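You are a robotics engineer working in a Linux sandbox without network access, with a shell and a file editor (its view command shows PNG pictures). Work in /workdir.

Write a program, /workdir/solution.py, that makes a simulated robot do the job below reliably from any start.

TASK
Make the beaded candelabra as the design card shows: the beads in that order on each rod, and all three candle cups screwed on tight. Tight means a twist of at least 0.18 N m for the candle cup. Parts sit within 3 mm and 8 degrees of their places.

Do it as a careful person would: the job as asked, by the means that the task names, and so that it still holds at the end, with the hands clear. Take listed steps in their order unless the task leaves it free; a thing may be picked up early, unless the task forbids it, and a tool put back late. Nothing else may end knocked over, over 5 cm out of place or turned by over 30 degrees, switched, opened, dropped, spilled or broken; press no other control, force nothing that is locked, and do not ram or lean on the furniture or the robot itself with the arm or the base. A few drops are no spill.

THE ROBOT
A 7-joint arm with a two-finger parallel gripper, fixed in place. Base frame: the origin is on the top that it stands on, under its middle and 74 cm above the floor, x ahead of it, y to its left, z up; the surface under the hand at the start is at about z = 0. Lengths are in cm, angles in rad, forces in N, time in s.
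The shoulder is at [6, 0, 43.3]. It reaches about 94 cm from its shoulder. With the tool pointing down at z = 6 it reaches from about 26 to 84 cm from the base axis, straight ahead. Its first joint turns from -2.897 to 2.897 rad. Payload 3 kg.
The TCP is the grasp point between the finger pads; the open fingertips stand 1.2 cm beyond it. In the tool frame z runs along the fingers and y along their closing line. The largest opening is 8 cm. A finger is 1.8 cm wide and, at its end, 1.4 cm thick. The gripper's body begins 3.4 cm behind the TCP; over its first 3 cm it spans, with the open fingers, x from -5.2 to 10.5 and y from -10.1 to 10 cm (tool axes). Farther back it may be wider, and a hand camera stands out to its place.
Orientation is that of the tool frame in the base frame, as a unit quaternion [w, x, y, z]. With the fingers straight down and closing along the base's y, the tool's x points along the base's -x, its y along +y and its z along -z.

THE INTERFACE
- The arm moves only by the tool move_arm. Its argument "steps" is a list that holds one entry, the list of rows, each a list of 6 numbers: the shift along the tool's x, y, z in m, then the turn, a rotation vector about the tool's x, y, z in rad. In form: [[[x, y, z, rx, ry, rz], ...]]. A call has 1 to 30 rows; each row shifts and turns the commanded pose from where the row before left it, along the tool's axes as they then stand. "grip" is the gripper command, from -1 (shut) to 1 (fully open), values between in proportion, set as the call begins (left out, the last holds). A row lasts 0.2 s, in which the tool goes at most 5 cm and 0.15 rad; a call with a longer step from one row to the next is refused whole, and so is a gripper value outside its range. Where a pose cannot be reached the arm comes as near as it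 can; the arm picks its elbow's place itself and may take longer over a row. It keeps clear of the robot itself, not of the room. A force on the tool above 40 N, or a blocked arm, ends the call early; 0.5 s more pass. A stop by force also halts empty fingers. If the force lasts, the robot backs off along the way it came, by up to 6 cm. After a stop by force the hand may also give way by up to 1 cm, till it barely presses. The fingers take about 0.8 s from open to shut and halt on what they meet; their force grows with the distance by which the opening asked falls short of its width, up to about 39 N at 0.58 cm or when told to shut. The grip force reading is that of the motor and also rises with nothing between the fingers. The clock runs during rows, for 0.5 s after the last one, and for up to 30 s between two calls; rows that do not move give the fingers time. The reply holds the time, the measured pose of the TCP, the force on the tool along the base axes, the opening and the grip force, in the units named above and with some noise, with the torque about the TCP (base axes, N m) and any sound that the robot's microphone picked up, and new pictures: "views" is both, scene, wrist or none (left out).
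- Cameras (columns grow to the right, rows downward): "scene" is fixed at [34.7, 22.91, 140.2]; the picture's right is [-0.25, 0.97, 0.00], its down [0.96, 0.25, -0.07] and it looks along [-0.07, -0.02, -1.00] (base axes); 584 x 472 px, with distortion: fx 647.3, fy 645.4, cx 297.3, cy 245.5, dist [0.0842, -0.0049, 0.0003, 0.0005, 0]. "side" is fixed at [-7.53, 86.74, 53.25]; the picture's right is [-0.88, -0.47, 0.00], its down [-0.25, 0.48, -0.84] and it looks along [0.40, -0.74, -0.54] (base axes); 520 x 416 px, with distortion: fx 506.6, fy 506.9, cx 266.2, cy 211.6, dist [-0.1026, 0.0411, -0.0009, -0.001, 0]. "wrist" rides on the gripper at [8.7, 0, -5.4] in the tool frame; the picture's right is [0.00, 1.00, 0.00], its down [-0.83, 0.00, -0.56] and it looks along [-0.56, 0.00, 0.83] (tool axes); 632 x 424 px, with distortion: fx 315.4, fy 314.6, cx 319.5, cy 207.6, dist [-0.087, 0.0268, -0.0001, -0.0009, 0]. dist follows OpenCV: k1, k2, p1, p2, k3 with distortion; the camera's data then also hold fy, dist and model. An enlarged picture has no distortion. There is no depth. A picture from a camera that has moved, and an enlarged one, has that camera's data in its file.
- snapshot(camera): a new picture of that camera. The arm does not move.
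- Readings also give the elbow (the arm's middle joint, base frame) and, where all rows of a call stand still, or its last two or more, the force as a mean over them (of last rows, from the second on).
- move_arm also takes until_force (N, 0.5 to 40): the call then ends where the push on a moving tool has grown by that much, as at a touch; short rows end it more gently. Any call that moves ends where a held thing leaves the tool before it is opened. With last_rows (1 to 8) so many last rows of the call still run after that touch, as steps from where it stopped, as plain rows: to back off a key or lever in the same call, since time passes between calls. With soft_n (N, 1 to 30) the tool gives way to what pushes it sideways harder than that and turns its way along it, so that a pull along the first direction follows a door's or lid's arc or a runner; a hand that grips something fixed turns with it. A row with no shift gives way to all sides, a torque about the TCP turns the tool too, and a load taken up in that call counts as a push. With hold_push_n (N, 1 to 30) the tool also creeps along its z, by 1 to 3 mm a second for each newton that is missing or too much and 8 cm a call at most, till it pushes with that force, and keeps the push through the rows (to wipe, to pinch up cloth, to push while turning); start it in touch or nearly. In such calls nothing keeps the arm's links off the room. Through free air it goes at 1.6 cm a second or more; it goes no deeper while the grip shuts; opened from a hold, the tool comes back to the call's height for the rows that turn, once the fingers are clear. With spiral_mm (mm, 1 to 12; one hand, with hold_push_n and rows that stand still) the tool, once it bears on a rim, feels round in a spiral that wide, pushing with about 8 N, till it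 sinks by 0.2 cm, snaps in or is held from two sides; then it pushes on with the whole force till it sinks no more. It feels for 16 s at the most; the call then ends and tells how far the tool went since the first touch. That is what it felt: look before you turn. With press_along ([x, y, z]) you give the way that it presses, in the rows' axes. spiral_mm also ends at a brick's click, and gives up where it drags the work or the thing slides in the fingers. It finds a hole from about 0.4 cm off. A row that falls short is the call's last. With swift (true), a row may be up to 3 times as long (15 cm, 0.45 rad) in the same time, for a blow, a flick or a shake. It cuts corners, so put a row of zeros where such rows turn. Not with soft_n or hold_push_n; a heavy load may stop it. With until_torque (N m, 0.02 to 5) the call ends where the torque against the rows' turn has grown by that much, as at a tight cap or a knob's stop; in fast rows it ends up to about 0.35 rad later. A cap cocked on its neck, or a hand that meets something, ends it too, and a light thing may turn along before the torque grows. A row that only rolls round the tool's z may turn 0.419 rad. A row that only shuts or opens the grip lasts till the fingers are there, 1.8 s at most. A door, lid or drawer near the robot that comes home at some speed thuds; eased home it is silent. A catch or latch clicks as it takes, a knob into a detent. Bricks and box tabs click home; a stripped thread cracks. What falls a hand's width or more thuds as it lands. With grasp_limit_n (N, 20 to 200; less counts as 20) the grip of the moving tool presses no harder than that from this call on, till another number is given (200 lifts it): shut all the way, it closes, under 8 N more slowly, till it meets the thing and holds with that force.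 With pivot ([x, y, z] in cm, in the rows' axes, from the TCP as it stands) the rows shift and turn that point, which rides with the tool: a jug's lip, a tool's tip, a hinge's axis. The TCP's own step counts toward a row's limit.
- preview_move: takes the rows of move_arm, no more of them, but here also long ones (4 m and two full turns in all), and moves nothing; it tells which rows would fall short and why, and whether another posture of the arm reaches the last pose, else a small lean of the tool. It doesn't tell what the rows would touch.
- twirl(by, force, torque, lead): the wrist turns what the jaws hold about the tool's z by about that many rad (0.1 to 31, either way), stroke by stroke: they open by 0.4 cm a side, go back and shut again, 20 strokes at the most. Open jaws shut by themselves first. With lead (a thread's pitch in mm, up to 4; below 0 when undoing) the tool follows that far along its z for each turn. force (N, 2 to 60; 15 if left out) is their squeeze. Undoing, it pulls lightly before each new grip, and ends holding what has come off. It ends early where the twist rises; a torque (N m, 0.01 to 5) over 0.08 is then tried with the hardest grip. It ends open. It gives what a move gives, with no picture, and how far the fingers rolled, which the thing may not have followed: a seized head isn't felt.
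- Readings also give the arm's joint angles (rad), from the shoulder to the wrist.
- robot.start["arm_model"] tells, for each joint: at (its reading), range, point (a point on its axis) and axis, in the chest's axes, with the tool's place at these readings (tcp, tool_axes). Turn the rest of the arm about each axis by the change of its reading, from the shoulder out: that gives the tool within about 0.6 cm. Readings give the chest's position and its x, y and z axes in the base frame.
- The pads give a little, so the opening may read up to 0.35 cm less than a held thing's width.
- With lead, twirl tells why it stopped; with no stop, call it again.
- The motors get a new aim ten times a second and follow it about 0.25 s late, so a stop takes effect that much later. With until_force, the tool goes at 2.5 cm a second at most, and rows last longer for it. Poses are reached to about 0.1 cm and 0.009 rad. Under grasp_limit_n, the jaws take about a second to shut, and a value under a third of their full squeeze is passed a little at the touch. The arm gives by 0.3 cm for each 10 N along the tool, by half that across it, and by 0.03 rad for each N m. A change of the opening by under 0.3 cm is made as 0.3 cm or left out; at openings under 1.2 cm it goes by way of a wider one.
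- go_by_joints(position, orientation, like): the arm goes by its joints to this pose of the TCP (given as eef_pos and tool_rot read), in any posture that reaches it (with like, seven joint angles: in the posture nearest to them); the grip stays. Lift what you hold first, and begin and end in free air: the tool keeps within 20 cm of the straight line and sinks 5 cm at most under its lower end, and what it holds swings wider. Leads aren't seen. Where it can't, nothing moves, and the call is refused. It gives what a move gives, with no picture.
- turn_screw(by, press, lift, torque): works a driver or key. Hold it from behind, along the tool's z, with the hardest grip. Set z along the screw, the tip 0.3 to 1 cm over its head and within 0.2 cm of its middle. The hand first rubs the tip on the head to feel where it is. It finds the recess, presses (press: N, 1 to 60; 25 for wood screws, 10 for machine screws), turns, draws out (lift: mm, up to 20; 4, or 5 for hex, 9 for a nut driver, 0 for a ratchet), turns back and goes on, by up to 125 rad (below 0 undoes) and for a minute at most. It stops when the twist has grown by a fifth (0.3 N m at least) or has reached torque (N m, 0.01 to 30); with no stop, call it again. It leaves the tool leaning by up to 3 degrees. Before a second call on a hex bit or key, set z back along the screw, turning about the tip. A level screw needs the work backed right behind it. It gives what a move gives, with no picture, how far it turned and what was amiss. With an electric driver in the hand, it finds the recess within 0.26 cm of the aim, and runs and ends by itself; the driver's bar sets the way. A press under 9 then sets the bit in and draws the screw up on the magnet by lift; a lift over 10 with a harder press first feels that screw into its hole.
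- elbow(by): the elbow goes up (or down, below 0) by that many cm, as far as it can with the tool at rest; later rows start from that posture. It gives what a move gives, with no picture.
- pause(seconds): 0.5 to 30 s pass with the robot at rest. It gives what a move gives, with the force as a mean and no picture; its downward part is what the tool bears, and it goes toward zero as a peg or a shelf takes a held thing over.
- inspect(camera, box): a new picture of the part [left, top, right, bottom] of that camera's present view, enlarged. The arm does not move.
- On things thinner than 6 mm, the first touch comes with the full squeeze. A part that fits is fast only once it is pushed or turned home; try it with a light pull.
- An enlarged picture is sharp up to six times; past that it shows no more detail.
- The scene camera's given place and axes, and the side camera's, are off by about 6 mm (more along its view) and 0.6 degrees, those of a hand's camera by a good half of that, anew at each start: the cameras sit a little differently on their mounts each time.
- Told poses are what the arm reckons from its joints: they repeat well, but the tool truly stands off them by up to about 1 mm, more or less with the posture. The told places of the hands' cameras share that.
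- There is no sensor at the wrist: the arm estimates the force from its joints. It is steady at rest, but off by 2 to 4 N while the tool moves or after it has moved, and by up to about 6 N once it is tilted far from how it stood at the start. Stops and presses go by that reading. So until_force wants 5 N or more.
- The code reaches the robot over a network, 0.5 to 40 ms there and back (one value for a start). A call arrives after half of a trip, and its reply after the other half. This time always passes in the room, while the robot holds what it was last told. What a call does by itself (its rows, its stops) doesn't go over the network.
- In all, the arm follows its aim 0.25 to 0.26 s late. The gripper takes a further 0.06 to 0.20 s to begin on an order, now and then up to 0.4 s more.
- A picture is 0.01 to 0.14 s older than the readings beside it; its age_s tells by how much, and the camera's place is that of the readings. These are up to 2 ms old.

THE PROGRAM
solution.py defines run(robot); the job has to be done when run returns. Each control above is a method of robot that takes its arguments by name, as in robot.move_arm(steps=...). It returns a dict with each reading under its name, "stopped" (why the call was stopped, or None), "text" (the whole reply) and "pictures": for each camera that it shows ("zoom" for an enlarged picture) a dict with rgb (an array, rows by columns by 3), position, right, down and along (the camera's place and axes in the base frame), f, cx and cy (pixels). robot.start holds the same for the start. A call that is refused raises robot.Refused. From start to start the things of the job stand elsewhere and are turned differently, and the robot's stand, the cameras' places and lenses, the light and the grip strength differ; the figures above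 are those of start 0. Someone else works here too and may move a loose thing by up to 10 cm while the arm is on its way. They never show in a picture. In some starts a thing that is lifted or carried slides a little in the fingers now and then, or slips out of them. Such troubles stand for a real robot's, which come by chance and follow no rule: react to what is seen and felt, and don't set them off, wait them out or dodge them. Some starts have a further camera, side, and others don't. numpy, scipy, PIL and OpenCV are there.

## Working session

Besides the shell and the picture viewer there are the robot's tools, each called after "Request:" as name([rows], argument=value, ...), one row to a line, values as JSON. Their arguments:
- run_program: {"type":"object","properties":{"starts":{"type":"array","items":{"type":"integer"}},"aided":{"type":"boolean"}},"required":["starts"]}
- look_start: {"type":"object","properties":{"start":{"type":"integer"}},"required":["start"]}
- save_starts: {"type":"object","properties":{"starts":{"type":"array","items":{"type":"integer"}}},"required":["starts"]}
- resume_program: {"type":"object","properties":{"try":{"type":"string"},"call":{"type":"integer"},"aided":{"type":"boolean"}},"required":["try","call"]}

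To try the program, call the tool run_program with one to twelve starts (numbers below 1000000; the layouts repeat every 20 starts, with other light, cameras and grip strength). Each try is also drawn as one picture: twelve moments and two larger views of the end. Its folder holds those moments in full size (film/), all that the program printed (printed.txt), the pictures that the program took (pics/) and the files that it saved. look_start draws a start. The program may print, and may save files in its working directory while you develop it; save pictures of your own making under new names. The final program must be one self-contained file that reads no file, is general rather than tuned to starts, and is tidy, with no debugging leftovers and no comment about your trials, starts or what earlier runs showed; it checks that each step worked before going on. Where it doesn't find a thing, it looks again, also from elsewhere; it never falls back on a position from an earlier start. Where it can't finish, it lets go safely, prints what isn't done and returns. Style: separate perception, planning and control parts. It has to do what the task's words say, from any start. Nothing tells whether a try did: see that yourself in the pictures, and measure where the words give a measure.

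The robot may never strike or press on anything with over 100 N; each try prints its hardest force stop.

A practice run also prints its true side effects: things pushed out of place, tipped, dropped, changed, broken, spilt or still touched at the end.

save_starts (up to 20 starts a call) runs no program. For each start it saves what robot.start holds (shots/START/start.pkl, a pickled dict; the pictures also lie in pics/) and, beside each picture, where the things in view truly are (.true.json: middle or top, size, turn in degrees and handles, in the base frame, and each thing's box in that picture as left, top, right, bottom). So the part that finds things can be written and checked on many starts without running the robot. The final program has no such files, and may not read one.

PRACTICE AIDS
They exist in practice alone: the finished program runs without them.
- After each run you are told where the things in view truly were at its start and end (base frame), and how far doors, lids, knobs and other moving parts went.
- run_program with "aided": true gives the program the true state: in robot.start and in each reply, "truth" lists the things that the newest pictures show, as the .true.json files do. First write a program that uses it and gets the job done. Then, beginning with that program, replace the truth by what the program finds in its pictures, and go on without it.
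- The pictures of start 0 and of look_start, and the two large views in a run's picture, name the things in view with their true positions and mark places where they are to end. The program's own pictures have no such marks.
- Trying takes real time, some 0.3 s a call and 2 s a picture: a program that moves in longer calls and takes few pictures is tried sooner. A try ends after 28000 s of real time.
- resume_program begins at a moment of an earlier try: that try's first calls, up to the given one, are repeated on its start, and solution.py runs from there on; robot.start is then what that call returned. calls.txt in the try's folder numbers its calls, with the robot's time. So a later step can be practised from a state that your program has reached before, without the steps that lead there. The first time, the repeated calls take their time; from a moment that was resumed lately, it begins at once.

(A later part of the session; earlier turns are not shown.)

```bash
cd /workdir; cat src/00_head.py src/10_facts.py src/20_views.py src/25_survey.py
```

```text
"""Builds the beaded candelabra: threads the beads on the three rods and screws the cups on.

Lengths are in cm and angles in rad, in the base frame unless a name says otherwise.
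The file has four parts: the facts of the job, perception, planning and control.
"""
from collections import namedtuple
from copy import copy
from dataclasses import dataclass, field, replace
from functools import lru_cache, partial
from itertools import product

import cv2
import numpy as np
from scipy.optimize import least_squares
from scipy.spatial.transform import Rotation

UP = np.array([0.0, 0.0, 1.0])


def unit(v):
    v = np.asarray(v, float)
    return v / np.maximum(np.linalg.norm(v, axis=-1, keepdims=True), 1e-9)


def turn(vector):
    return Rotation.from_rotvec(vector).as_matrix()


def turn_onto(a, b):
    """The smallest rotation that takes direction a to direction b."""
    return turn(unit(np.cross(a, b)) * angle_between(a, b))


def angle_between(a, b):
    return np.arccos(np.clip(np.sum(unit(a) * unit(b), -1), -1, 1))


def turn_between(axes, others):
    """The angle of the rotation from one frame to another."""
    return np.arccos(np.clip((np.sum(axes * others, (-1, -2)) - 1) / 2, -1, 1))


def across(axis):
    """Two unit vectors at right angles to the axis and to each other."""
    first = unit(np.cross(axis, [0.377, 0.924, 0.061]))
    return first, np.cross(axis, first)


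def spread_directions(count):
    """Unit vectors spread evenly over the sphere, the upper half first."""
    i = np.arange(count)
    z = 1 - 2 * i / (count - 1)
    r = np.sqrt(1 - z * z)
    return np.column_stack([r * np.cos(2.39996 * i), r * np.sin(2.39996 * i), z])


def ramp(value, low, high):
    return np.clip((value - low) / (high - low), 0, 1)


@dataclass
class Pose:
    """A place of the tool; the columns of `axes` are its x, y and z."""
    position: np.ndarray
    axes: np.ndarray

    def to_base(self, local):
        return self.position + np.asarray(local) @ self.axes.T

    def to_tool(self, points):
        return (points - self.position) @ self.axes

    def moved(self, shift):
        return Pose(self.position + shift, self.axes)

    def raised_to(self, height):
        return self.moved(UP * max(height - self.position[2], 0))

    def drawn_back_to(self, height):
        return self.moved(self.axes[:, 2] * max(height - self.position[2], 0) / self.axes[2, 2])

    def spun(self, angle):
        """Turned about the upright, clockwise as seen from above."""
        return Pose(self.position, turn(-angle * UP) @ self.axes)


# ======================================================================================
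# The job: its parts and their sizes
# ======================================================================================

@dataclass(frozen=True)
class Shape:
    """A turned part. Heights run along its axis from its middle, where it is gripped."""
    radius: float       # where it is gripped
    below: float        # from the middle to the lower end
    above: float        # from the middle to the upper end
    outline: tuple      # (radius, height) points of its convex profile
    rings: tuple        # sharp circular edges: (radius, height, facing, weight)

    @property
    def widest(self):
        return max(r for r, _ in self.outline)

    @property
    def profile(self):
        """The outline with the rim of the lower end."""
        return np.array(self.outline + ((0.7, -self.below),))

    def depth(self, upness):
        """How far it reaches below its middle when its axis has this upward part."""
        upness = np.asarray(upness)[..., None]
        radii, heights = self.profile.T
        return np.max(radii * np.sqrt(np.maximum(1 - upness ** 2, 0)) - heights * upness, -1)


def bead_shape(radius, half, flat):
    h = np.linspace(-half, half, 25)
    r = np.sqrt(radius ** 2 - (radius ** 2 - flat ** 2) * (h / half) ** 2)
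    edges = ((0.27, half - 0.08, 0.7), (0.37, half, 0.4), (flat, half, 0.5))
    rings = tuple((a, s * b, s, w) for s in (1, -1) for a, b, w in edges)
    return Shape(radius, half, half, tuple(zip(r, h)), rings)


ROUND = bead_shape(1.478, 1.25, 0.82)
SHAPES = {
    "gold": bead_shape(1.138, 0.45, 0.92),
    "purple": bead_shape(1.583, 0.55, 1.09),
    "blue": bead_shape(1.187, 1.3, 0.79),
    "teal": ROUND,
    "green": ROUND,
    "cup": Shape(1.29, 2.3, 1.1, ((2.18, -1.2), (2.18, -1.1), (1.29, 1.1)),
                 ((2.18, -1.1, 1, 1.0), (1.29, 1.1, 1, 1.0), (1.09, 1.1, 1, 1.0))),
}

BASE_SIZE, BASE_TOP = (25.0, 8.4), 2.6
FELT_SIZE, MAT_SIZE, MAT_TOP = (20.4, 20.4), (21.0, 21.0), 0.8
ROD_PLACES, ROD_TIPS = (-8.5, 0.0, 8.5), (10.4, 15.1, 10.4)
ROD_RADIUS, DOME_RADIUS = 0.247, 0.23
CUP_LEAN = 0.65         # the tilt of a cup that rests on its foot and its pan
THREAD_END, THREAD_PITCH, CUP_TRAVEL = 1.45, 0.1, 0.4

Grip = namedtuple("Grip", "height opening")     # on a cup: the TCP's height over its middle, the fingers' gap
BY_SOCKET, BY_RIM = Grip(0.75, 3.5), Grip(-0.7, 5.3)

OUTER_BEADS = ("gold", "teal", "blue", "gold")
MIDDLE_BEADS = ("gold", "green", "purple", "blue", "purple", "green", "gold")
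DESIGN = (OUTER_BEADS, MIDDLE_BEADS, OUTER_BEADS)


@dataclass(eq=False)
class Part:
    kind: str
    centre: np.ndarray
    score: float = 1.0
    axis: np.ndarray = field(default_factory=UP.copy)      # taken as upright till it is seen from close by


@dataclass(eq=False)
class Rod:
    name: str
    design: tuple
    tip: np.ndarray
    beads: int = 0              # how many of its beads are on it
    has_cup: bool = False
    turned: float = 0.0         # how far its cup has been screwed on
    seated: bool = False        # whether the cup has met the beads
    stiff_strokes: int = 0
    tight: bool = False

    def seat(self, count):
        """The point of the rod's axis on top of so many beads."""
        return np.append(self.tip[:2], BASE_TOP + sum(2 * SHAPES[kind].above for kind in self.design[:count]))

    @property
    def bare(self):
        return self.tip[2] - self.seat(self.beads)[2]

    @property
    def top_part(self):
        """The next bead where it belongs or, when all are on, the cup where it is by now."""
        kind = (self.design + ("cup",))[self.beads]
        proud = max(CUP_TRAVEL - self.turned * THREAD_PITCH / (2 * np.pi), 0) if kind == "cup" else 0
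        return Part(kind, self.seat(self.beads) + (SHAPES[kind].below + proud) * UP)


@dataclass
class Slab:
    """A flat rectangular thing on the table: the base or a mat."""
    centre: np.ndarray
    yaw: float
    size: tuple
    top: float
    score: float = 0.0

    @property
    def along(self):
        return np.array([np.cos(self.yaw), np.sin(self.yaw)])

    def outside(self, xy):
        """How far points lie outside the outline; negative inside."""
        d = xy - self.centre
        lengthwise, sideways = d @ self.along, d @ [-self.along[1], self.along[0]]
        return np.maximum(np.abs(lengthwise) - self.size[0] / 2, np.abs(sideways) - self.size[1] / 2)


STAND = Slab(np.array([-10.0, 4.2]), 0.0, (50.0, 35.4), 10.2)      # the plate that the arm stands on



# ======================================================================================
# Perception
# ======================================================================================

class View:
    """A picture with the pose and lens of its camera."""

    def __init__(self, picture, mount=np.zeros(6)):
        u, _, v = np.linalg.svd(np.column_stack([picture[k] for k in ("right", "down", "along")]))
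        self.origin = np.asarray(picture["position"], float) + u @ v @ mount[:3]
        self.axes = u @ v @ turn(mount[3:])
        self.focal = np.array([picture["f"], picture.get("fy", picture["f"])], float)
        self.centre = np.array([picture["cx"], picture["cy"]], float)
        self.dist = np.asarray(picture.get("dist", np.zeros(5)), float)
        self.rgb = np.ascontiguousarray(picture["rgb"])

    def depth(self, points):
        return (points - self.origin) @ self.axes[:, 2]

    def project(self, points):
        local = (points - self.origin) @ self.axes
        flat = local[..., :2] / np.maximum(local[..., 2:], 0.5)
        if self.dist.any():
            r2 = np.sum(flat * flat, -1, keepdims=True)
            x, y = flat[..., :1], flat[..., 1:]
            k1, k2, p1, p2 = self.dist[:4]
            flat = flat * (1 + k1 * r2 + k2 * r2 * r2) + np.concatenate(
                [2 * p1 * x * y + p2 * (r2 + 2 * x * x), p1 * (r2 + 2 * y * y) + 2 * p2 * x * y], -1)
        return flat * self.focal + self.centre

    def local_rays(self, pixels):
        flat = (np.asarray(pixels, float).reshape(-1, 1, 2) - self.centre) / self.focal
        flat = cv2.undistortPointsIter(flat, np.eye(3), self.dist, None, None, (3, 20, 1e-7))[:, 0]
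        return np.column_stack([flat, np.ones(len(flat))])

    def rays(self, pixels):
        return unit(self.local_rays(pixels) @ self.axes.T)


def sample(image, pixels, smooth=True):
    """The image's values at the pixels, zero outside."""
    flat = np.asarray(pixels, np.float32).reshape(-1, 2)
    rows = np.zeros((-(-len(flat) // 1024) * 1024, 2), np.float32)
    rows[:len(flat)] = flat
    values = cv2.remap(image, rows.reshape(-1, 1024, 2), None,
                       cv2.INTER_LINEAR if smooth else cv2.INTER_NEAREST)
    return values.reshape(len(rows), -1)[:len(flat)].reshape(pixels.shape[:-1] + image.shape[2:])


def chroma(rgb):
    """Logarithms of red over green and of green over blue, which shading leaves alone."""
    log = np.log(cv2.GaussianBlur(rgb.astype(np.float32), (0, 0), 0.7) + 4)
    return log[..., 0] - log[..., 1], log[..., 1] - log[..., 2]


class Palette:
    """Tells the colours apart, with the camera's colour cast taken from the table top."""

    def __init__(self, images):
        rg, gb = np.concatenate([np.reshape(chroma(im[::3, ::3]), (2, -1)) for im in images], 1)
        wood = (rg > 0.18) & (rg < 0.5) & (gb > 0.3) & (gb < 0.8)
        self.cast = np.median(rg[wood]) - 0.32, np.median(gb[wood]) - 0.47

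    def classes(self, rgb):
        """For each colour, how surely each pixel has it, from 0 to 1."""
        rg, gb = chroma(rgb)
        rg, gb = rg - 0.7 * self.cast[0], gb - 0.7 * self.cast[1]
        yellow = gb - 1.4 * rg
        gold = ramp(yellow, 0.14, 0.28) * ramp(rg, -0.16, -0.08)
        return {
            "gold": gold,
            "cup": gold,
            "green": ramp(-rg, 0.08, 0.2) * ramp(gb + 0.35 * rg, 0.0, 0.15),
            "teal": ramp(-rg, 0.12, 0.25) * ramp(-gb - 0.35 * rg, -0.1, 0.05) * ramp(gb, -0.28, -0.15),
            "blue": ramp(-gb, 0.2, 0.35) * ramp(-rg - 0.12 * gb, -0.05, 0.05),
            "purple": ramp(-gb, 0.08, 0.2) * ramp(rg + 0.2 * gb, 0.0, 0.1),
            "wood": ramp(rg, 0.2, 0.25) * ramp(gb, 0.27, 0.33) * ramp(-yellow, -0.28, -0.14),
            "grey": ramp(-np.hypot(rg - 0.1, gb - 0.11), -0.24, -0.15),
        }


CELL = 0.25
HIGHEST_SEEN, WALL_HEIGHT = 27.0, 200.0
SURVEY_SWEEP = 50.0     # the hand stays this near the shoulder's axis while it looks over the table
GRID_ORIGIN = np.array([-30.0, -75.0])
GRID = np.stack(np.meshgrid(np.arange(520), np.arange(620), indexing="ij"), -1) * CELL + GRID_ORIGIN


def cells(xy):
    """Points as (column, row) of the maps of the table."""
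    return ((np.asarray(xy)[..., :2] - GRID_ORIGIN) / CELL)[..., ::-1]


def disc(radius):
    reach = int(radius / CELL + 1e-6)
    i, j = np.mgrid[-reach:reach + 1, -reach:reach + 1]
    return (np.hypot(i, j) * CELL <= radius + 1e-6).astype(np.uint8)


def clear_of_fingers(shape):
    """The part of a whole hand picture that the open fingers leave free."""
    mask = np.ones(shape[:2], np.uint8)
    left = np.array([[0, 424], [0, 365], [105, 315], [125, 275], [220, 275], [220, 390], [140, 424]])
    cv2.fillPoly(mask, [left, np.column_stack([640 - left[:, 0], left[:, 1]])], 0)
    return mask


def calibrate(pictures, palette):
    """The error of the hand camera's told pose, and the points in space that were matched.

    Matched rays have to meet, and those that end on wood have to meet on the table top.
    """
    views, features = [View(p) for p in pictures], []
    sift, matcher = cv2.SIFT_create(1500, contrastThreshold=0.015), cv2.BFMatcher()
    for view in views:
        points, codes = sift.detectAndCompute(cv2.cvtColor(view.rgb, cv2.COLOR_RGB2GRAY),
                                              clear_of_fingers(view.rgb.shape))
        pixels = np.array([p.pt for p in points]).reshape(-1, 2)
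        wood = sample(cv2.blur(palette.classes(view.rgb)["wood"], (5, 5)), pixels) > 0.8 if points else []
        features.append((view.local_rays(pixels) if points else [], codes, wood))
    pairs = [(i, j, features[i][0][m.queryIdx], features[j][0][m.trainIdx], features[i][2][m.queryIdx])
             for i in range(len(views)) for j in range(i)
             if min(len(features[i][0]), len(features[j][0])) > 10
             and np.linalg.norm(views[i].origin - views[j].origin) < 35
             for m, other in matcher.knnMatch(features[i][1], features[j][1], k=2)
             if m.distance < 0.7 * other.distance]
    origins, axes = np.array([v.origin for v in views]), np.array([v.axes for v in views])

    def meet(mount, first, second, ray_a, ray_b):
        places, frames = origins + axes @ mount[:3], axes @ turn(mount[3:])
        u = unit(np.einsum("nij,nj->ni", frames[first], ray_a))
        v = unit(np.einsum("nij,nj->ni", frames[second], ray_b))
        baseline, normal = places[second] - places[first], np.cross(u, v)
        sine = np.linalg.norm(normal, axis=1) + 1e-9
        reach = np.sum(np.cross(baseline, v) * normal, 1) / sine ** 2
        return np.sum(baseline * normal, 1) / sine, places[first] + reach[:, None] * u, sine

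    *matches, wood = map(np.array, zip(*pairs))
    miss, points, _ = meet(np.zeros(6), *matches)
    keep = (np.abs(miss) < 2.5) & (points[:, 2] > -3) & (points[:, 2] < 32)
    matches, wood = [m[keep] for m in matches], wood[keep]

    def errors(mount):
        miss, points, sine = meet(mount, *matches)
        return np.concatenate([miss, 0.7 * (points[:, 2] * sine)[wood], 0.1 * mount[:3], 5 * mount[3:]])

    mount = np.zeros(6)
    for tolerance in (0.3, 0.06):
        mount = least_squares(errors, mount, loss="cauchy", f_scale=tolerance, x_scale=[1] * 3 + [0.02] * 3).x
    miss, points, sine = meet(mount, *matches)
    return mount, points[(np.abs(miss) < 0.12) & (sine > 0.15)]


class Survey:
    """Whole hand pictures from several places, laid over each other on level planes."""

    def __init__(self, views, palette):
        self.views = views
        self.classes = [{k: (255 * c).astype(np.uint8) for k, c in palette.classes(v.rgb).items()} for v in views]
        self.mask = clear_of_fingers(views[0].rgb.shape)

    def plane(self, view, height, stride=1):
        """Where the cells of a level plane fall in a picture, and whether they show in it."""
        coarse = GRID[::4, ::4] + (4 - stride) / 2 * CELL
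        points = np.dstack([coarse, np.full(coarse.shape[:2], height)])
        ahead = view.depth(points) > 0.5 * np.linalg.norm(points - view.origin, axis=-1)
        pixels = np.where(ahead[..., None], view.project(points), -1e5).astype(np.float32)
        pixels = cv2.resize(pixels, None, fx=4 / stride, fy=4 / stride)
        return pixels, cv2.remap(self.mask, pixels, None, cv2.INTER_NEAREST)

    def mosaic(self, names, height):
        """For each colour its mean over the pictures, on the level plane of that height."""
        sums, count = {name: np.zeros(GRID.shape[:2], np.float32) for name in names}, 0.7
        for view, classes in zip(self.views, self.classes):
            pixels, shown = self.plane(view, height)
            weight = shown * (view.origin[2] ** 2 / (np.sum((GRID - view.origin[:2]) ** 2, -1)
                                                     + view.origin[2] ** 2)).astype(np.float32) ** 2
            count = count + 4 * weight
            for name in names:
                sums[name] += cv2.remap(classes[name], pixels, None, cv2.INTER_LINEAR) * weight * (4 / 255)
        return {name: total / count for name, total in sums.items()}


def find_slabs(survey, size, top, count, taken=()):
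    """Grey rectangles of a known size, by their inside against a band around them."""
    grey = survey.mosaic(["grey"], top)["grey"]
    small = cv2.resize(grey, None, fx=0.25, fy=0.25, interpolation=cv2.INTER_AREA)
    around = np.dstack(np.mgrid[-18:19, -18:19]).astype(float)
    yaws = np.arange(0, np.pi / 2 if size[0] == size[1] else np.pi, 0.06)
    scores = []
    for yaw in yaws:
        outside = Slab(np.zeros(2), yaw, size, top).outside(around)
        inner, band = outside < -0.3, (outside > 0.5) & (outside < 2.7)
        scores.append(cv2.filter2D(small, -1, (inner / inner.sum() - band / band.sum()).astype(np.float32)))
    best, turned, places, slabs = np.max(scores, 0), np.argmax(scores, 0), GRID[::4, ::4] + 1.5 * CELL, []
    for _ in range(count):
        for other in list(taken) + slabs:
            best[other.outside(places) < size[1] / 3] = -1
        at = np.unravel_index(np.argmax(best), best.shape)
        slabs.append(fit_slab(grey, Slab(places[at], yaws[turned[at]], size, top, best[at])))
    return slabs


def fit_slab(grey, slab):
    """Moves a rectangle till its sides lie on the steps in the map."""
    t = np.linspace(-1, 1, 30)[:, None]
    half = np.array(slab.size) / 2
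    sides = [(np.array(n), np.array(n[::-1])) for n in ((1, 0), (-1, 0), (0, 1), (0, -1))]
    edge = np.concatenate([n * half + t * s * (half - 1.8) for n, s in sides])
    normals = np.repeat([n for n, _ in sides], len(t), 0)
    pose, rng = np.append(slab.centre, slab.yaw), np.random.default_rng(0)
    for size in np.geomspace(0.7, 0.03, 14):
        trials = pose + rng.normal(0, size, (120, 3)) * [1, 1, 0.1]
        cos, sin = np.cos(trials[:, 2:]), np.sin(trials[:, 2:])
        inside, beyond = (sample(grey, cells(np.stack(
            [trials[:, :1] + cos * p[:, 0] - sin * p[:, 1], trials[:, 1:2] + sin * p[:, 0] + cos * p[:, 1]], -1)))
            for p in (edge + side * max(size, 0.3) * normals for side in (-1, 1)))
        pose = trials[np.argsort(-np.mean(inside - beyond, 1))[:8]].mean(0)
    return Slab(pose[:2], pose[2], slab.size, slab.top, slab.score)


def find_parts(survey, base, mats, card):
    """Round spots of a part's colour and size, best first. Weak ones may be something else."""
    low = survey.mosaic(["gold", "purple"], 1.1)
    high = survey.mosaic(["blue", "teal", "green", "cup"], 1.8)
    raised = survey.mosaic(list(SHAPES), BASE_TOP + 1)
    on_base = base.outside(GRID) < -0.3
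    barred = card.covers(GRID, -0.2) if card else np.zeros(GRID.shape[:2], bool)
    for place in ROD_PLACES:
        barred |= np.linalg.norm(GRID - base.centre - place * base.along, axis=-1) < 1.8
    parts = []
    for kind, colour in {**low, **high}.items():
        shape = SHAPES[kind]
        radius = shape.widest
        ring = disc(radius + 1.3).astype(np.float32)
        spot = np.pad(disc(radius - 0.2), (len(ring) - len(disc(radius - 0.2))) // 2).astype(np.float32)
        ring -= np.pad(disc(radius + 0.55), (len(ring) - len(disc(radius + 0.55))) // 2)
        kernel = spot / spot.sum() - 1.6 * ring / ring.sum()
        score = np.where(on_base, cv2.filter2D(raised[kind], -1, kernel), cv2.filter2D(colour, -1, kernel))
        score[barred] = 0
        for at in zip(*np.nonzero((score > 0.13) & (score == cv2.dilate(score, disc(radius * 1.3))))):
            floor = max([s.top for s in [base, *mats] if s.outside(GRID[at]) < 0], default=0.0)
            parts.append(Part(kind, np.append(GRID[at], floor + shape.below), float(score[at])))
    parts.sort(key=lambda p: -p.score)
    return [p for i, p in enumerate(parts) if not any(
        p.kind in ("gold", "cup") and q.kind in ("gold", "cup") and np.linalg.norm((p.centre - q.centre)[:2]) < 2
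        for q in parts[:i])]


@dataclass
class Card:
    """The leaning design card: a point of its foot, its level axes, its slope and its extent."""
    foot: np.ndarray
    back: np.ndarray
    slope: float
    sides: tuple
    top: float

    @property
    def depth(self):
        return self.top / self.slope

    def beside(self, xy):
        """How far points lie beyond the card's left or right edge; negative between them."""
        sideways = (xy - self.foot) @ [-self.back[1], self.back[0]]
        return np.maximum(self.sides[0] - sideways, sideways - self.sides[1])

    def covers(self, xy, ahead=0.0):
        """Whether points lie under or behind the card, or up to so far ahead of it."""
        return (self.beside(xy) < 0) & ((xy - self.foot) @ self.back > -ahead)

    def distance(self, points):
        face = (points[..., 2] - (points[..., :2] - self.foot) @ self.back * self.slope) / np.hypot(1, self.slope)
        return np.maximum(np.maximum(face, points[..., 2] - self.top), self.beside(points[..., :2]))


def find_card(points):
    """The sloping plane that holds most of the matched points above the parts."""
    points, rng, best = points[points[:, 2] > 3.5], np.random.default_rng(0), np.zeros(0, bool)
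    for _ in range(300 if len(points) > 40 else 0):
        a, b, c = points[rng.choice(len(points), 3, replace=False)]
        normal = unit(np.cross(b - a, c - a))
        near = np.abs((points - a) @ normal) < 0.3
        if 0.2 < abs(normal[2]) < 0.85 and near.sum() > best.sum():
            best = near
    if best.sum() < 40:
        return None
    points = points[best]
    middle = points.mean(0)
    normal = np.linalg.svd(points - middle, full_matrices=False)[2][2]
    back = unit(-normal[:2] * np.sign(normal[2]))
    slope = np.linalg.norm(normal[:2]) / abs(normal[2])
    sideways = (points - middle)[:, :2] @ [-back[1], back[0]]
    return Card(middle[:2] - back * middle[2] / slope, back, slope,
                tuple(np.percentile(sideways, [1, 99]) + [-4, 4]), max(np.percentile(points[:, 2], 99) + 3, 26))


def map_clutter(survey, slabs, parts, card):
    """Heights of all that is neither table, slab nor part, carved out by the rays that reach those."""
    known = (STAND.outside(GRID) < 7) | np.any([slab.outside(GRID) < 0.3 for slab in slabs], 0)
    if card:
        known |= card.covers(GRID, 3.5) & ~card.covers(GRID, -card.depth)
    grounds = []
    for view, classes in zip(survey.views, survey.classes):
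        ground = (np.maximum(classes["wood"], classes["gold"]) > 127).astype(np.uint8)
        for slab in slabs:
            sideways = np.array([-slab.along[1], slab.along[0]])
            corners = np.array([[*(slab.centre + a * slab.along * slab.size[0] + b * sideways * slab.size[1]), z]
                                for a in np.linspace(-0.5, 0.5, 5) for b in np.linspace(-0.5, 0.5, 5)
                                for z in (0, slab.top)])
            corners = corners[view.depth(corners) > 0.5 * np.linalg.norm(corners - view.origin, axis=1)]
            if len(corners):
                cv2.fillConvexPoly(ground, cv2.convexHull(np.rint(view.project(corners)).astype(np.int32)), 1)
        for part in parts:
            if view.depth(part.centre) > 10:
                cv2.circle(ground, tuple(int(v) for v in view.project(part.centre)),
                           int(1.25 * SHAPES[part.kind].radius * view.focal[0] / view.depth(part.centre)), 1, -1)
        grounds.append(cv2.morphologyEx(ground, cv2.MORPH_OPEN, np.ones((5, 5), np.uint8)))

    def solid(height):
        free = shown = 0
        for view, ground in zip(survey.views, grounds):
            pixels, inside = survey.plane(view, height, 2)
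            free, shown = free + inside * cv2.remap(ground, pixels, None, cv2.INTER_NEAREST), shown + inside
        return (free < np.where(shown > 8, 2, 1)), shown

    footprint = cv2.morphologyEx(solid(0.3)[0].astype(np.uint8), cv2.MORPH_OPEN, np.ones((3, 3), np.uint8))
    near = cv2.dilate(footprint, disc(1.0)) > 0
    heights, standing = np.where(footprint, 1.0, 0.0).astype(np.float32), footprint > 0
    for level in np.arange(1.0, HIGHEST_SEEN):
        filled, shown = solid(level)
        standing = filled & near & (cv2.dilate(standing.astype(np.uint8), np.ones((3, 3), np.uint8)) > 0) \
            & (standing | (shown > 2) & (level < 13))
        heights[standing] = level + 1
    heights = np.where(known, 0, cv2.resize(heights, None, fx=2, fy=2, interpolation=cv2.INTER_NEAREST))
    return np.where(find_walls(heights, card), WALL_HEIGHT, heights).astype(np.float32)


def find_walls(heights, card):
    """Broad stretches that show no top or lie behind the card, and that the hand has not passed over."""
    def grown(mask, reach):
        return cv2.distanceTransform((~mask).astype(np.uint8), cv2.DIST_L2, 5) * CELL <= reach

    topless = heights >= HIGHEST_SEEN
    if card:
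        topless |= ((GRID - card.foot) @ card.back > card.depth) & (card.beside(GRID) < 12)
    cores = ~grown(~grown(np.pad(topless, 80, constant_values=True), 3), 17)
    return grown(cores, 14)[80:-80, 80:-80] & (np.linalg.norm(GRID - SHOULDER[:2], axis=-1) > SURVEY_SWEEP)
```

```bash
cd /workdir; cat src/70_job.py
```

```text
ALL_AXES = spread_directions(500)
SURE_SPOT, SURE_PART, SURE_STACKED, SURE_ROD = 0.45, 0.8, 1.0, 0.2      # least scores at which a thing counts as seen
PROBES = 0.13 * np.array([[0, 0, 0], [1, 0, 0], [-1, 0, 0], [0, 1, 0], [0, -1, 0]])     # where to feel for a hole
SLIDE_ABOVE = {"gold": 9, "purple": 9, "blue": 40, "teal": 40, "green": 40}     # grasp costs; flat beads slide best
SEAT_TORQUE, LEAST_TORQUE, AIMED_TORQUE = 0.2, 0.3, 0.36        # in N m; 0.18 counts as tight
FULL_TURN = 2 * np.pi * CUP_TRAVEL / THREAD_PITCH
MOST_SETBACKS, MOST_STROKES = 24, 45


class Job:
    def __init__(self, robot):
        self.arm = Arm(robot)
        self.camera = Camera(self.arm)
        self.world = self.hold = self.plan = None
        self.rods = [Rod(name, design, np.array([0, 0, tip]))
                     for name, design, tip in zip(("first outer", "middle", "second outer"), DESIGN, ROD_TIPS)]
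        self.trouble = []       # places where a part was not found or not got
        self.refused = []       # plans that have failed; without joint angles where the pose itself was at fault
        self.unchecked = None   # a rod that may have got a part which has not been seen on it

    # ---------------------------------------------------------------- the order of work

    def work(self):
        """Beads first, then cups; the outer rods before the middle one, which is taller."""
        rods = [self.rods[i] for i in (0, 2, 1)]
        for _ in range(MOST_SETBACKS):
            try:
                self.let_go()
                self.survey()
                if self.unchecked:
                    self.count_top_part(self.unchecked)
                    self.unchecked = None
                for rod in rods:
                    while rod.beads < len(rod.design):
                        self.add_part(rod)
                for rod in rods:
                    if not rod.has_cup:
                        self.add_part(rod)
                    if not rod.tight:
                        self.tighten(rod)
                return
            except (Setback, ValueError) as setback:
                print("Setback:", setback)
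                self.give_up_plan()

    def left_to_do(self):
        for rod in self.rods:
            if rod.beads < len(rod.design):
                yield f"the {rod.name} rod lacks the beads {', '.join(rod.design[rod.beads:])}"
            if not rod.tight:
                yield f"the cup of the {rod.name} rod is not {'tight' if rod.has_cup else 'on'}"

    def let_go(self):
        """Puts down what is held and lifts the empty hand clear."""
        for _ in range(3):
            if self.arm.holding and self.hold:
                try:
                    self.set_down()
                except (Setback, ValueError) as setback:
                    print("Setback:", setback)
                    self.give_up_plan()
        if self.arm.shut:
            self.arm.open(self.arm.reading["finger_gap"] + 1)
        self.hold = None
        self.arm.move(self.arm.aim.raised_to(ROD_TIPS[1] + 7))
        self.leave_shoulder()
        self.arm.move(self.arm.aim.raised_to(30))

    # ---------------------------------------------------------------- getting about

    def check_hold(self):
        if self.hold and not self.arm.holding:
            kind, self.hold = self.hold.kind, None
            raise Setback(f"the {kind} part has left the fingers")

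    def go(self, pose):
        """A straight move through free air, which feels its way where it is low."""
        low = min(pose.position[2], self.arm.aim.position[2]) < self.world.transit_height - 0.5
        arrived = self.arm.move(pose, 2.0, **({"until_force": BUMP_N} if low else {}))
        self.check_hold()
        if not arrived:
            raise Setback("the hand was stopped on its way: " + self.arm.reading["stopped"])

    def lift(self, height=0.0):
        """Goes straight up to the height of transit, feeling its way at first."""
        self.go(self.arm.aim.moved(2.5 * UP))
        self.arm.move(self.arm.aim.raised_to(max(height, self.world.transit_height)))
        self.check_hold()

    def leave_shoulder(self):
        """Moves a lifted hand outward if the wrist is so near the shoulder that the joints may not turn freely."""
        if shoulder_room(self.arm.joints[None])[0] < 1.5:
            outward = unit((self.arm.aim.position - SHOULDER) * [1, 1, 0])
            self.arm.move(self.arm.aim.moved(3 * outward), until_force=BUMP_N)

    def travel(self, pose, joints):
        """Lifts the hand and takes it by the joints to a place above a pose. Tells whether it got there."""
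        arm, height = self.arm, self.world.transit_height
        for _ in range(4):
            if arm.aim.position[2] < height - 0.5:
                arm.move(arm.aim.raised_to(height))
            self.leave_shoulder()
            self.check_hold()
            transit = plan_transit(self.world, arm.aim, arm.joints, pose, joints)
            if transit is None:
                break
            first, last, stops = transit
            height = first.position[2]
            if arm.aim.position[2] > height - 0.5:
                return arm.swing(last, stops)
        return False

    def come_to(self, plan, pose):
        """Brings the hand to a pose from which a plan's pose is in reach. Tells whether it could."""
        arm, ready = self.arm, False
        if np.linalg.norm((pose.position - arm.aim.position)[:2]) < 10 and turn_between(pose.axes, arm.aim.axes) < 0.45:
            share = np.linspace(0, 1, 8)[1:, None]
            spin = Rotation.from_matrix(arm.aim.axes.T @ pose.axes).as_rotvec()
            rooms = path_clearance(self.world, arm.aim.position + share * (pose.position - arm.aim.position),
                                   arm.aim.axes @ turn(share * spin))
            ready = rooms.min() > 0.3 and arm.can_reach(pose, plan.pose)
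        ready = ready or self.travel(pose, plan.joints) and arm.can_reach(pose, plan.pose)
        self.check_hold()
        if ready:
            self.go(pose)
        return ready

    def approach(self, planner, station):
        """Plans and goes to the plan's station; plans anew where the arm cannot follow. Returns the pose planned."""
        for _ in range(8):
            self.plan = planner(self.arm.joints, self.refused)
            if self.plan is None:
                break
            if self.come_to(self.plan, station(self.plan.pose)):
                return self.plan.pose
            self.refused.append(self.plan)
        return None

    def give_up_plan(self):
        """Makes the planner shun the pose that it chose last."""
        if self.plan:
            self.refused.append(Plan(self.plan.pose))

    def look_at(self, point, radius, kind):
        """An enlarged picture from where the hand is or, if the place is out of its view, from above."""
        if self.camera.box(point, radius) is None:
            self.approach(partial(plan_look, self.world, point), lambda pose: pose)
        return self.camera.zoom(point, radius, kind)

    # ---------------------------------------------------------------- finding things

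    def survey(self):
        """Looks over the whole table and makes a new model of it."""
        self.arm.open(8)
        pictures = []
        for pose in survey_poses():
            joints = min(inverse_kinematics(pose), key=lambda q: abs(q[2]) + abs(q[4]))
            if self.world and not pictures and not self.travel(pose, joints):
                continue
            if self.arm.swing(pose, [joints]):
                pictures.append(self.camera.picture())
        if len(pictures) < 10:
            raise Setback("the arm could not look over the table")
        self.world = self.interpret(pictures)

    def interpret(self, pictures):
        camera = self.camera
        camera.palette = Palette([p["rgb"] for p in pictures])
        camera.mount, points = calibrate(pictures, camera.palette)
        survey = Survey([View(p, camera.mount) for p in pictures], camera.palette)
        felts = find_slabs(survey, FELT_SIZE, MAT_TOP, 2)
        base, = find_slabs(survey, BASE_SIZE, BASE_TOP, 1, felts)
        if self.world and base.along @ self.world.base.along < 0:
            base.yaw += np.pi
        for rod, place in zip(self.rods, ROD_PLACES):
            rod.tip[:2] = base.centre + place * base.along
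        card = find_card(points)
        parts = self.likely_parts(find_parts(survey, base, felts, card))
        mats = [replace(felt, size=MAT_SIZE) for felt in felts]
        return World(base, mats, card, map_clutter(survey, [base, *felts], parts, card), parts, self.rods)

    def troubles_at(self, part):
        return sum(np.linalg.norm((part.centre - place)[:2]) < 1.5 for place in self.trouble)

    def likely_parts(self, spots):
        """The clear spots, and as many doubtful ones as it takes to make up the numbers."""
        wanted = [kind for rod in self.rods for kind in rod.design[rod.beads:] + ("cup",) * (not rod.has_cup)]
        parts = []
        for spot in spots:
            lacking = sum(p.kind == spot.kind for p in parts) < wanted.count(spot.kind)
            if spot.score > SURE_SPOT or lacking and not self.troubles_at(spot):
                parts.append(spot)
        return parts

    def examine(self, part, evidence):
        """Takes one more close picture of a part and finds its pose on the last two."""
        span = 0.4 if evidence else 0.9
        evidence.append(self.look_at(part.centre, SHAPES[part.kind].widest + span + 0.5, part.kind))
        fit = fit_part(part.kind, evidence[-2:], part.centre, ALL_AXES[:None if part.kind == "cup" else 250], span)
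        if fit.score < SURE_PART:
            raise Setback(f"the {part.kind} part is not where it was")
        part.centre, part.axis = fit.centre, fit.axis if part.kind == "cup" else fit.axis * np.sign(fit.axis[2])
        upright = angle_between(part.axis, UP) < 0.12
        if upright:
            part.axis = UP
        (low, high), seen = self.world.resting_heights(part), part.centre[2]
        if seen < high + 0.35:
            height = (low if seen < (low + high) / 2 else high) if upright else np.clip(seen, low, high)
            part.centre = triangulate(fit.sightings, height)

    def examine_hold(self):
        """Finds how the held part sits now."""
        hold, pose = self.hold, self.arm.pose
        centre, axis = pose.to_base(hold.centre), pose.axes @ hold.axis
        for span in (0.6, 1.6):
            evidence = [self.camera.zoom(centre, SHAPES[hold.kind].widest + span + 0.3, hold.kind)]
            self.check_hold()
            fit = fit_part(hold.kind, evidence, centre, ALL_AXES[angle_between(ALL_AXES, axis) < 1.6], span, axis)
            if fit.score > SURE_PART:
                self.hold = Hold.of(hold.kind, self.arm.pose, fit.centre_near(centre), fit.axis)
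                return
        raise Setback(f"the {hold.kind} part cannot be made out between the fingers")

    def find_tip(self, rod, axes):
        """A rod's tip as sighted from two sides, or None if it does not stand out from there."""
        sightings = []
        for view, span in zip(ROD_VIEWS, (0.7, 0.35)):
            if sightings:
                self.go(Pose(rod.tip - axes @ view, axes))
            sighting, score = fit_rod(self.camera.zoom(rod.tip - 0.6 * UP, span + 1.1), rod, span)
            if score < SURE_ROD:
                return None
            sightings.append(sighting)
            tip = triangulate(sightings, rod.tip[2], 1.0)
            rod.tip[:2] = tip[:2]
        return tip

    # ---------------------------------------------------------------- taking and leaving

    def fetch(self, rod):
        """Ends holding the rod's next part so that it can go on the rod."""
        kind = rod.top_part.kind
        parts = [p for p in self.world.parts if p.kind == kind]
        if not parts:
            raise Setback(f"no {kind} part is to be seen")
        part = min(parts, key=lambda p: 30 * self.troubles_at(p) + 60 * (p.score < SURE_SPOT)
                   + self.world.base.outside(p.centre[:2]))
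        onward = onward_costs(self.world, rod, self.arm.joints, self.refused)
        for last_chance in (False, False, False, False, True):
            try:
                self.pick(part, onward)
            except Setback:
                self.trouble.append(part.centre)
                raise
            self.examine_hold()
            if self.hold.threadable:
                plan = plan_threading(self.world, rod, self.hold, self.arm.joints, self.refused)
                if plan and (last_chance or plan.cost < onward.min() + 6):
                    return
            part = self.set_down()
        raise Setback(f"the {kind} part cannot be held so that it goes on the {rod.name} rod")

    def glance(self, part, onward):
        """Looks at a part from the height of transit. Returns the pictures taken."""
        world, evidence = self.world, []
        self.arm.open(grasp_opening(part.kind))
        self.approach(partial(plan_glance, world, part, onward), lambda pose: pose.drawn_back_to(world.transit_height))
        self.examine(part, evidence)
        return evidence

    def close_in(self, part, onward, evidence):
        """Looks at a part from close by and ends just above the grasp that it returns, if there is one."""
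        def planner(now, refused):
            return plan_grasp(self.world, part, onward, now, refused, self.arm.aim)

        self.arm.open(grasp_opening(part.kind))
        for _ in range(4):
            if not self.approach(planner, lambda pose: pose.moved(4.5 * UP)):
                break
            self.examine(part, evidence)
            plan = planner(self.arm.joints, self.refused)
            if plan and turn_between(plan.pose.axes, self.arm.aim.axes) < 0.2:
                return plan.pose
        return None

    def grip(self, part, grasp):
        """Sinks to a grasp and shuts the fingers. Tells whether they came up with the part."""
        arm, closing = self.arm, grasp.axes[:, 1]
        way = unit(UP - closing * closing[2])
        if not arm.creep(grasp, way, (3.2, 1.1, 0.0)):
            arm.move(arm.aim.moved(0.1 * way))
        hold = Hold.of(part.kind, arm.pose, part.centre, part.axis)
        if np.linalg.norm(arm.pose.position - grasp.position) < 0.5 and hold.centre[2] < FINGER_REACH - 0.12:
            arm.close()
            hold.centre[1] = 0
            arm.move(arm.aim.moved(1.5 * way), 0.5)
            if arm.holding:
                self.hold = hold
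                self.world.parts.remove(part)
                self.lift()
                return True
            arm.open(grasp_opening(part.kind))
        self.give_up_plan()
        arm.move(arm.aim.moved(4 * way))
        return False

    def slide(self, part, worth):
        """Draws a bead under the fingertips to a better place, if that costs less than it is worth."""
        arm, world = self.arm, self.world.without(part)
        goals = slide_goals(world, part, arm.joints)

        def planner(now, refused):
            plan = plan_slide(world, part, goals, now, refused)
            return plan if plan and plan.cost < worth else None

        touch = self.approach(planner, lambda pose: pose.moved(4 * UP))
        if touch is None:
            return False
        self.refused.append(Plan(touch, shift=self.plan.shift))
        arm.open(0)
        arm.creep(touch, UP, (1.5, 0.0))
        start = arm.pose.position
        arm.draw(self.plan.shift)
        place = part.centre + arm.pose.position - start
        part.centre, part.axis = np.append(place[:2], world.floor(place) + SHAPES[part.kind].below), UP
        arm.move(arm.aim.moved(UP), 0.5)
        self.lift()
        return True

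    def pick(self, part, onward):
        """Takes a part up. A bead that is hard to grip where it lies is first slid to a better place."""
        misses = slides = 0
        while misses < 3:
            evidence = self.glance(part, onward)
            plan = plan_grasp(self.world, part, onward, self.arm.joints, self.refused)
            cost = plan.cost if plan and misses < 2 else np.inf
            if cost > SLIDE_ABOVE.get(part.kind, np.inf) and slides < 2 and self.slide(part, cost - 2):
                slides += 1
                continue
            grasp = self.close_in(part, onward, evidence)
            if grasp and self.grip(part, grasp):
                return
            misses += 1 if plan else 3
        raise Setback(f"the fingers do not get hold of the {part.kind} part")

    def set_down(self):
        """Puts the held part on a free spot and returns it as a loose part."""
        arm, hold = self.arm, self.hold
        place = self.approach(partial(plan_set_down, self.world, hold, arm.aim.position),
                              lambda pose: pose.moved(3 * UP))
        if place is None:
            raise Setback(f"there is no way to put the {hold.kind} part down")
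        arm.creep(place, UP, (1.1, 0.0))
        self.check_hold()
        centre = arm.pose.to_base(hold.centre)
        part = Part(hold.kind, np.append(centre[:2], self.world.floor(centre) + SHAPES[hold.kind].below))
        self.release(hold.kind)
        self.world.parts.append(part)
        return part

    def release(self, kind, height=0.0):
        self.arm.open(grasp_opening(kind) + 0.3)
        self.hold = None
        self.lift(height)

    # ---------------------------------------------------------------- at the rods

    def line_up(self, rod):
        """Measures the rod and the held part. Returns the pose with the hole on the tip, and the depth to go."""
        for _ in range(4):
            end = self.approach(partial(plan_threading, self.world, rod, self.hold),
                                lambda pose: Pose(rod.tip - pose.axes @ ROD_VIEWS[0], pose.axes))
            if end is None:
                raise Setback(f"there is no way to reach the {rod.name} rod")
            depth, tip = rod.tip[2] - end.to_base(self.hold.mouth)[2], self.find_tip(rod, end.axes)
            if tip is None:
                self.give_up_plan()
                continue
            self.examine_hold()
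            if not self.hold.threadable:
                raise Setback(f"the {self.hold.kind} part has turned in the fingers")
            if angle_between(end.axes @ self.hold.axis, UP) < 0.12:
                axes = turn_onto(end.axes @ self.hold.axis, UP) @ end.axes
                return Pose(tip - axes @ self.hold.mouth, axes), depth
        raise Setback(f"the {self.hold.kind} part cannot be lined up with the {rod.name} rod")

    def put_on_rod(self, rod):
        """Lowers the held part till the rod is so deep in its hole that it stays on."""
        arm, enough = self.arm, 0.3 if self.hold.kind == "cup" else 0.5
        for _ in range(3):
            onto, depth = self.line_up(rod)
            for probe in PROBES @ onto.axes.T * [1, 1, 0]:
                self.go(onto.moved(probe + 2.5 * UP))
                arm.creep(onto.moved(probe), UP, (1.5, 0.5, -depth))
                self.check_hold()
                if onto.position[2] - arm.pose.position[2] > enough:
                    return
            self.go(arm.aim.moved(4 * UP))
            self.give_up_plan()
        raise Setback(f"the {self.hold.kind} part does not go on the {rod.name} rod")

    def see_top_part(self, rod):
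        """The rod's next bead, or its cup, if it is seen upright in its place."""
        part = rod.top_part
        fit = fit_part(part.kind, [self.look_at(part.centre, SHAPES[part.kind].widest + 0.8, part.kind)],
                       part.centre, UP[None], 0.5)
        if fit.score > SURE_STACKED and abs(fit.centre[2] - part.centre[2]) < 0.7:
            return Part(part.kind, triangulate(fit.sightings, part.centre[2]), fit.score, fit.axis)
        return None

    def count_top_part(self, rod):
        part = self.see_top_part(rod)
        if part and part.kind == "cup":
            rod.has_cup = True
        elif part:
            rod.beads += 1
        return bool(part)

    def add_part(self, rod):
        """Threads the rod's next bead or, after the last, starts its cup on the thread."""
        kind = rod.top_part.kind
        self.fetch(rod)
        self.unchecked = rod
        self.put_on_rod(rod)
        if kind == "cup":
            self.hold, self.unchecked, rod.has_cup = None, None, True
            rod.turned += self.arm.screw(HALF_STROKE, FAST_TURN / 2)
        self.release(kind, rod.tip[2] + 6)
        if kind != "cup" and not self.count_top_part(rod):
            raise Setback(f"the {kind} bead is not to be seen on the {rod.name} rod")
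        self.unchecked = None
        self.refused = [plan for plan in self.refused if plan.joints is not None][-6:]

    # ---------------------------------------------------------------- screwing the cups on

    def reach_cup(self, rod):
        """Lowers the open fingers round the rod's cup. Returns the grip and the pose about which they turn."""
        arm = self.arm
        for grip in [BY_RIM] * 3 * bool(rod.seated) + [BY_SOCKET] * 5:      # the rim gives more leverage
            arm.open(grip.opening + 0.3)
            pose = self.approach(partial(plan_turning, self.world, rod, grip), lambda pose: pose.moved(4.5 * UP))
            if pose is None:
                continue
            cup = self.see_top_part(rod)
            if cup is None:
                rod.has_cup, rod.seated, self.unchecked = False, False, rod
                raise Setback(f"the cup is not to be seen on the {rod.name} rod")
            rod.tip[:2] = cup.centre[:2]
            middle = Pose(cup.centre + grip.height * UP, pose.axes)
            if arm.can_reach(middle, *self.stroke(middle)) and arm.creep(middle, UP, (3.0, 0.0)):
                return grip, arm.aim
            self.refused.append(self.plan)
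            self.lift()
        raise Setback(f"there is no room to turn the {rod.name} cup")

    @staticmethod
    def stroke(middle):
        return middle.spun(-HALF_STROKE), middle.spun(HALF_STROKE)

    def turn_cup(self, rod, grip, middle):
        """One stroke: with a light grip till the cup meets the beads, then with the hardest."""
        arm, (first, last) = self.arm, self.stroke(middle)
        arm.move(first, angle=FAST_TURN, until_force=BUMP_N)
        idle = np.mean([arm.twist_after(0.03) for _ in range(5)]) if rod.seated else None
        start, pull = arm.aim, -arm.pose.position
        arm.close(HARD_GRIP_N if rod.seated else LIGHT_GRIP_N)
        pull += arm.pose.position
        if not arm.holding:
            raise Setback(f"the {rod.name} cup is not between the fingers")
        if rod.seated:
            twist = arm.wring(turn_between(start.axes, last.axes), AIMED_TORQUE, idle)
            rod.stiff_strokes += twist > SEAT_TORQUE
            rod.tight = twist > LEAST_TORQUE or rod.stiff_strokes > 3       # a weak grip slips short of the aim
        else:
            arm.screw(turn_between(start.axes, last.axes), until_torque=SEAT_TORQUE)
        rod.turned += turn_between(start.axes, arm.aim.axes)
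        rod.seated |= rod.turned > FULL_TURN - (4 if "torque" in (arm.reading["stopped"] or "") else 0)
        pull += arm.pose.position
        arm.open(grip.opening)
        middle.position[:2] += 0.6 * (pull - arm.pose.position)[:2]     # the cup draws the hand onto its axis

    def tighten(self, rod):
        arm, middle = self.arm, None
        for _ in range(MOST_STROKES):
            if middle is None:
                (grip, middle), posture, seated = self.reach_cup(rod), arm.joints, rod.seated
            self.turn_cup(rod, grip, middle)
            drifted = np.abs(arm.joints - posture)[:6].max() > 0.8
            if rod.tight:
                self.lift(rod.tip[2] + 7)
                return
            if rod.seated != seated or drifted or not arm.can_reach(*self.stroke(middle)):
                self.go(arm.aim.moved(3.5 * UP))
                middle = None
        raise Setback(f"the {rod.name} cup does not get tight")


def run(robot):
    job = Job(robot)
    job.work()
    try:
        job.let_go()
    except Setback as setback:
        print("Setback:", setback)
    undone = list(job.left_to_do())
    print("Not done: " + "; ".join(undone) if undone else "The candelabra is complete.")
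```

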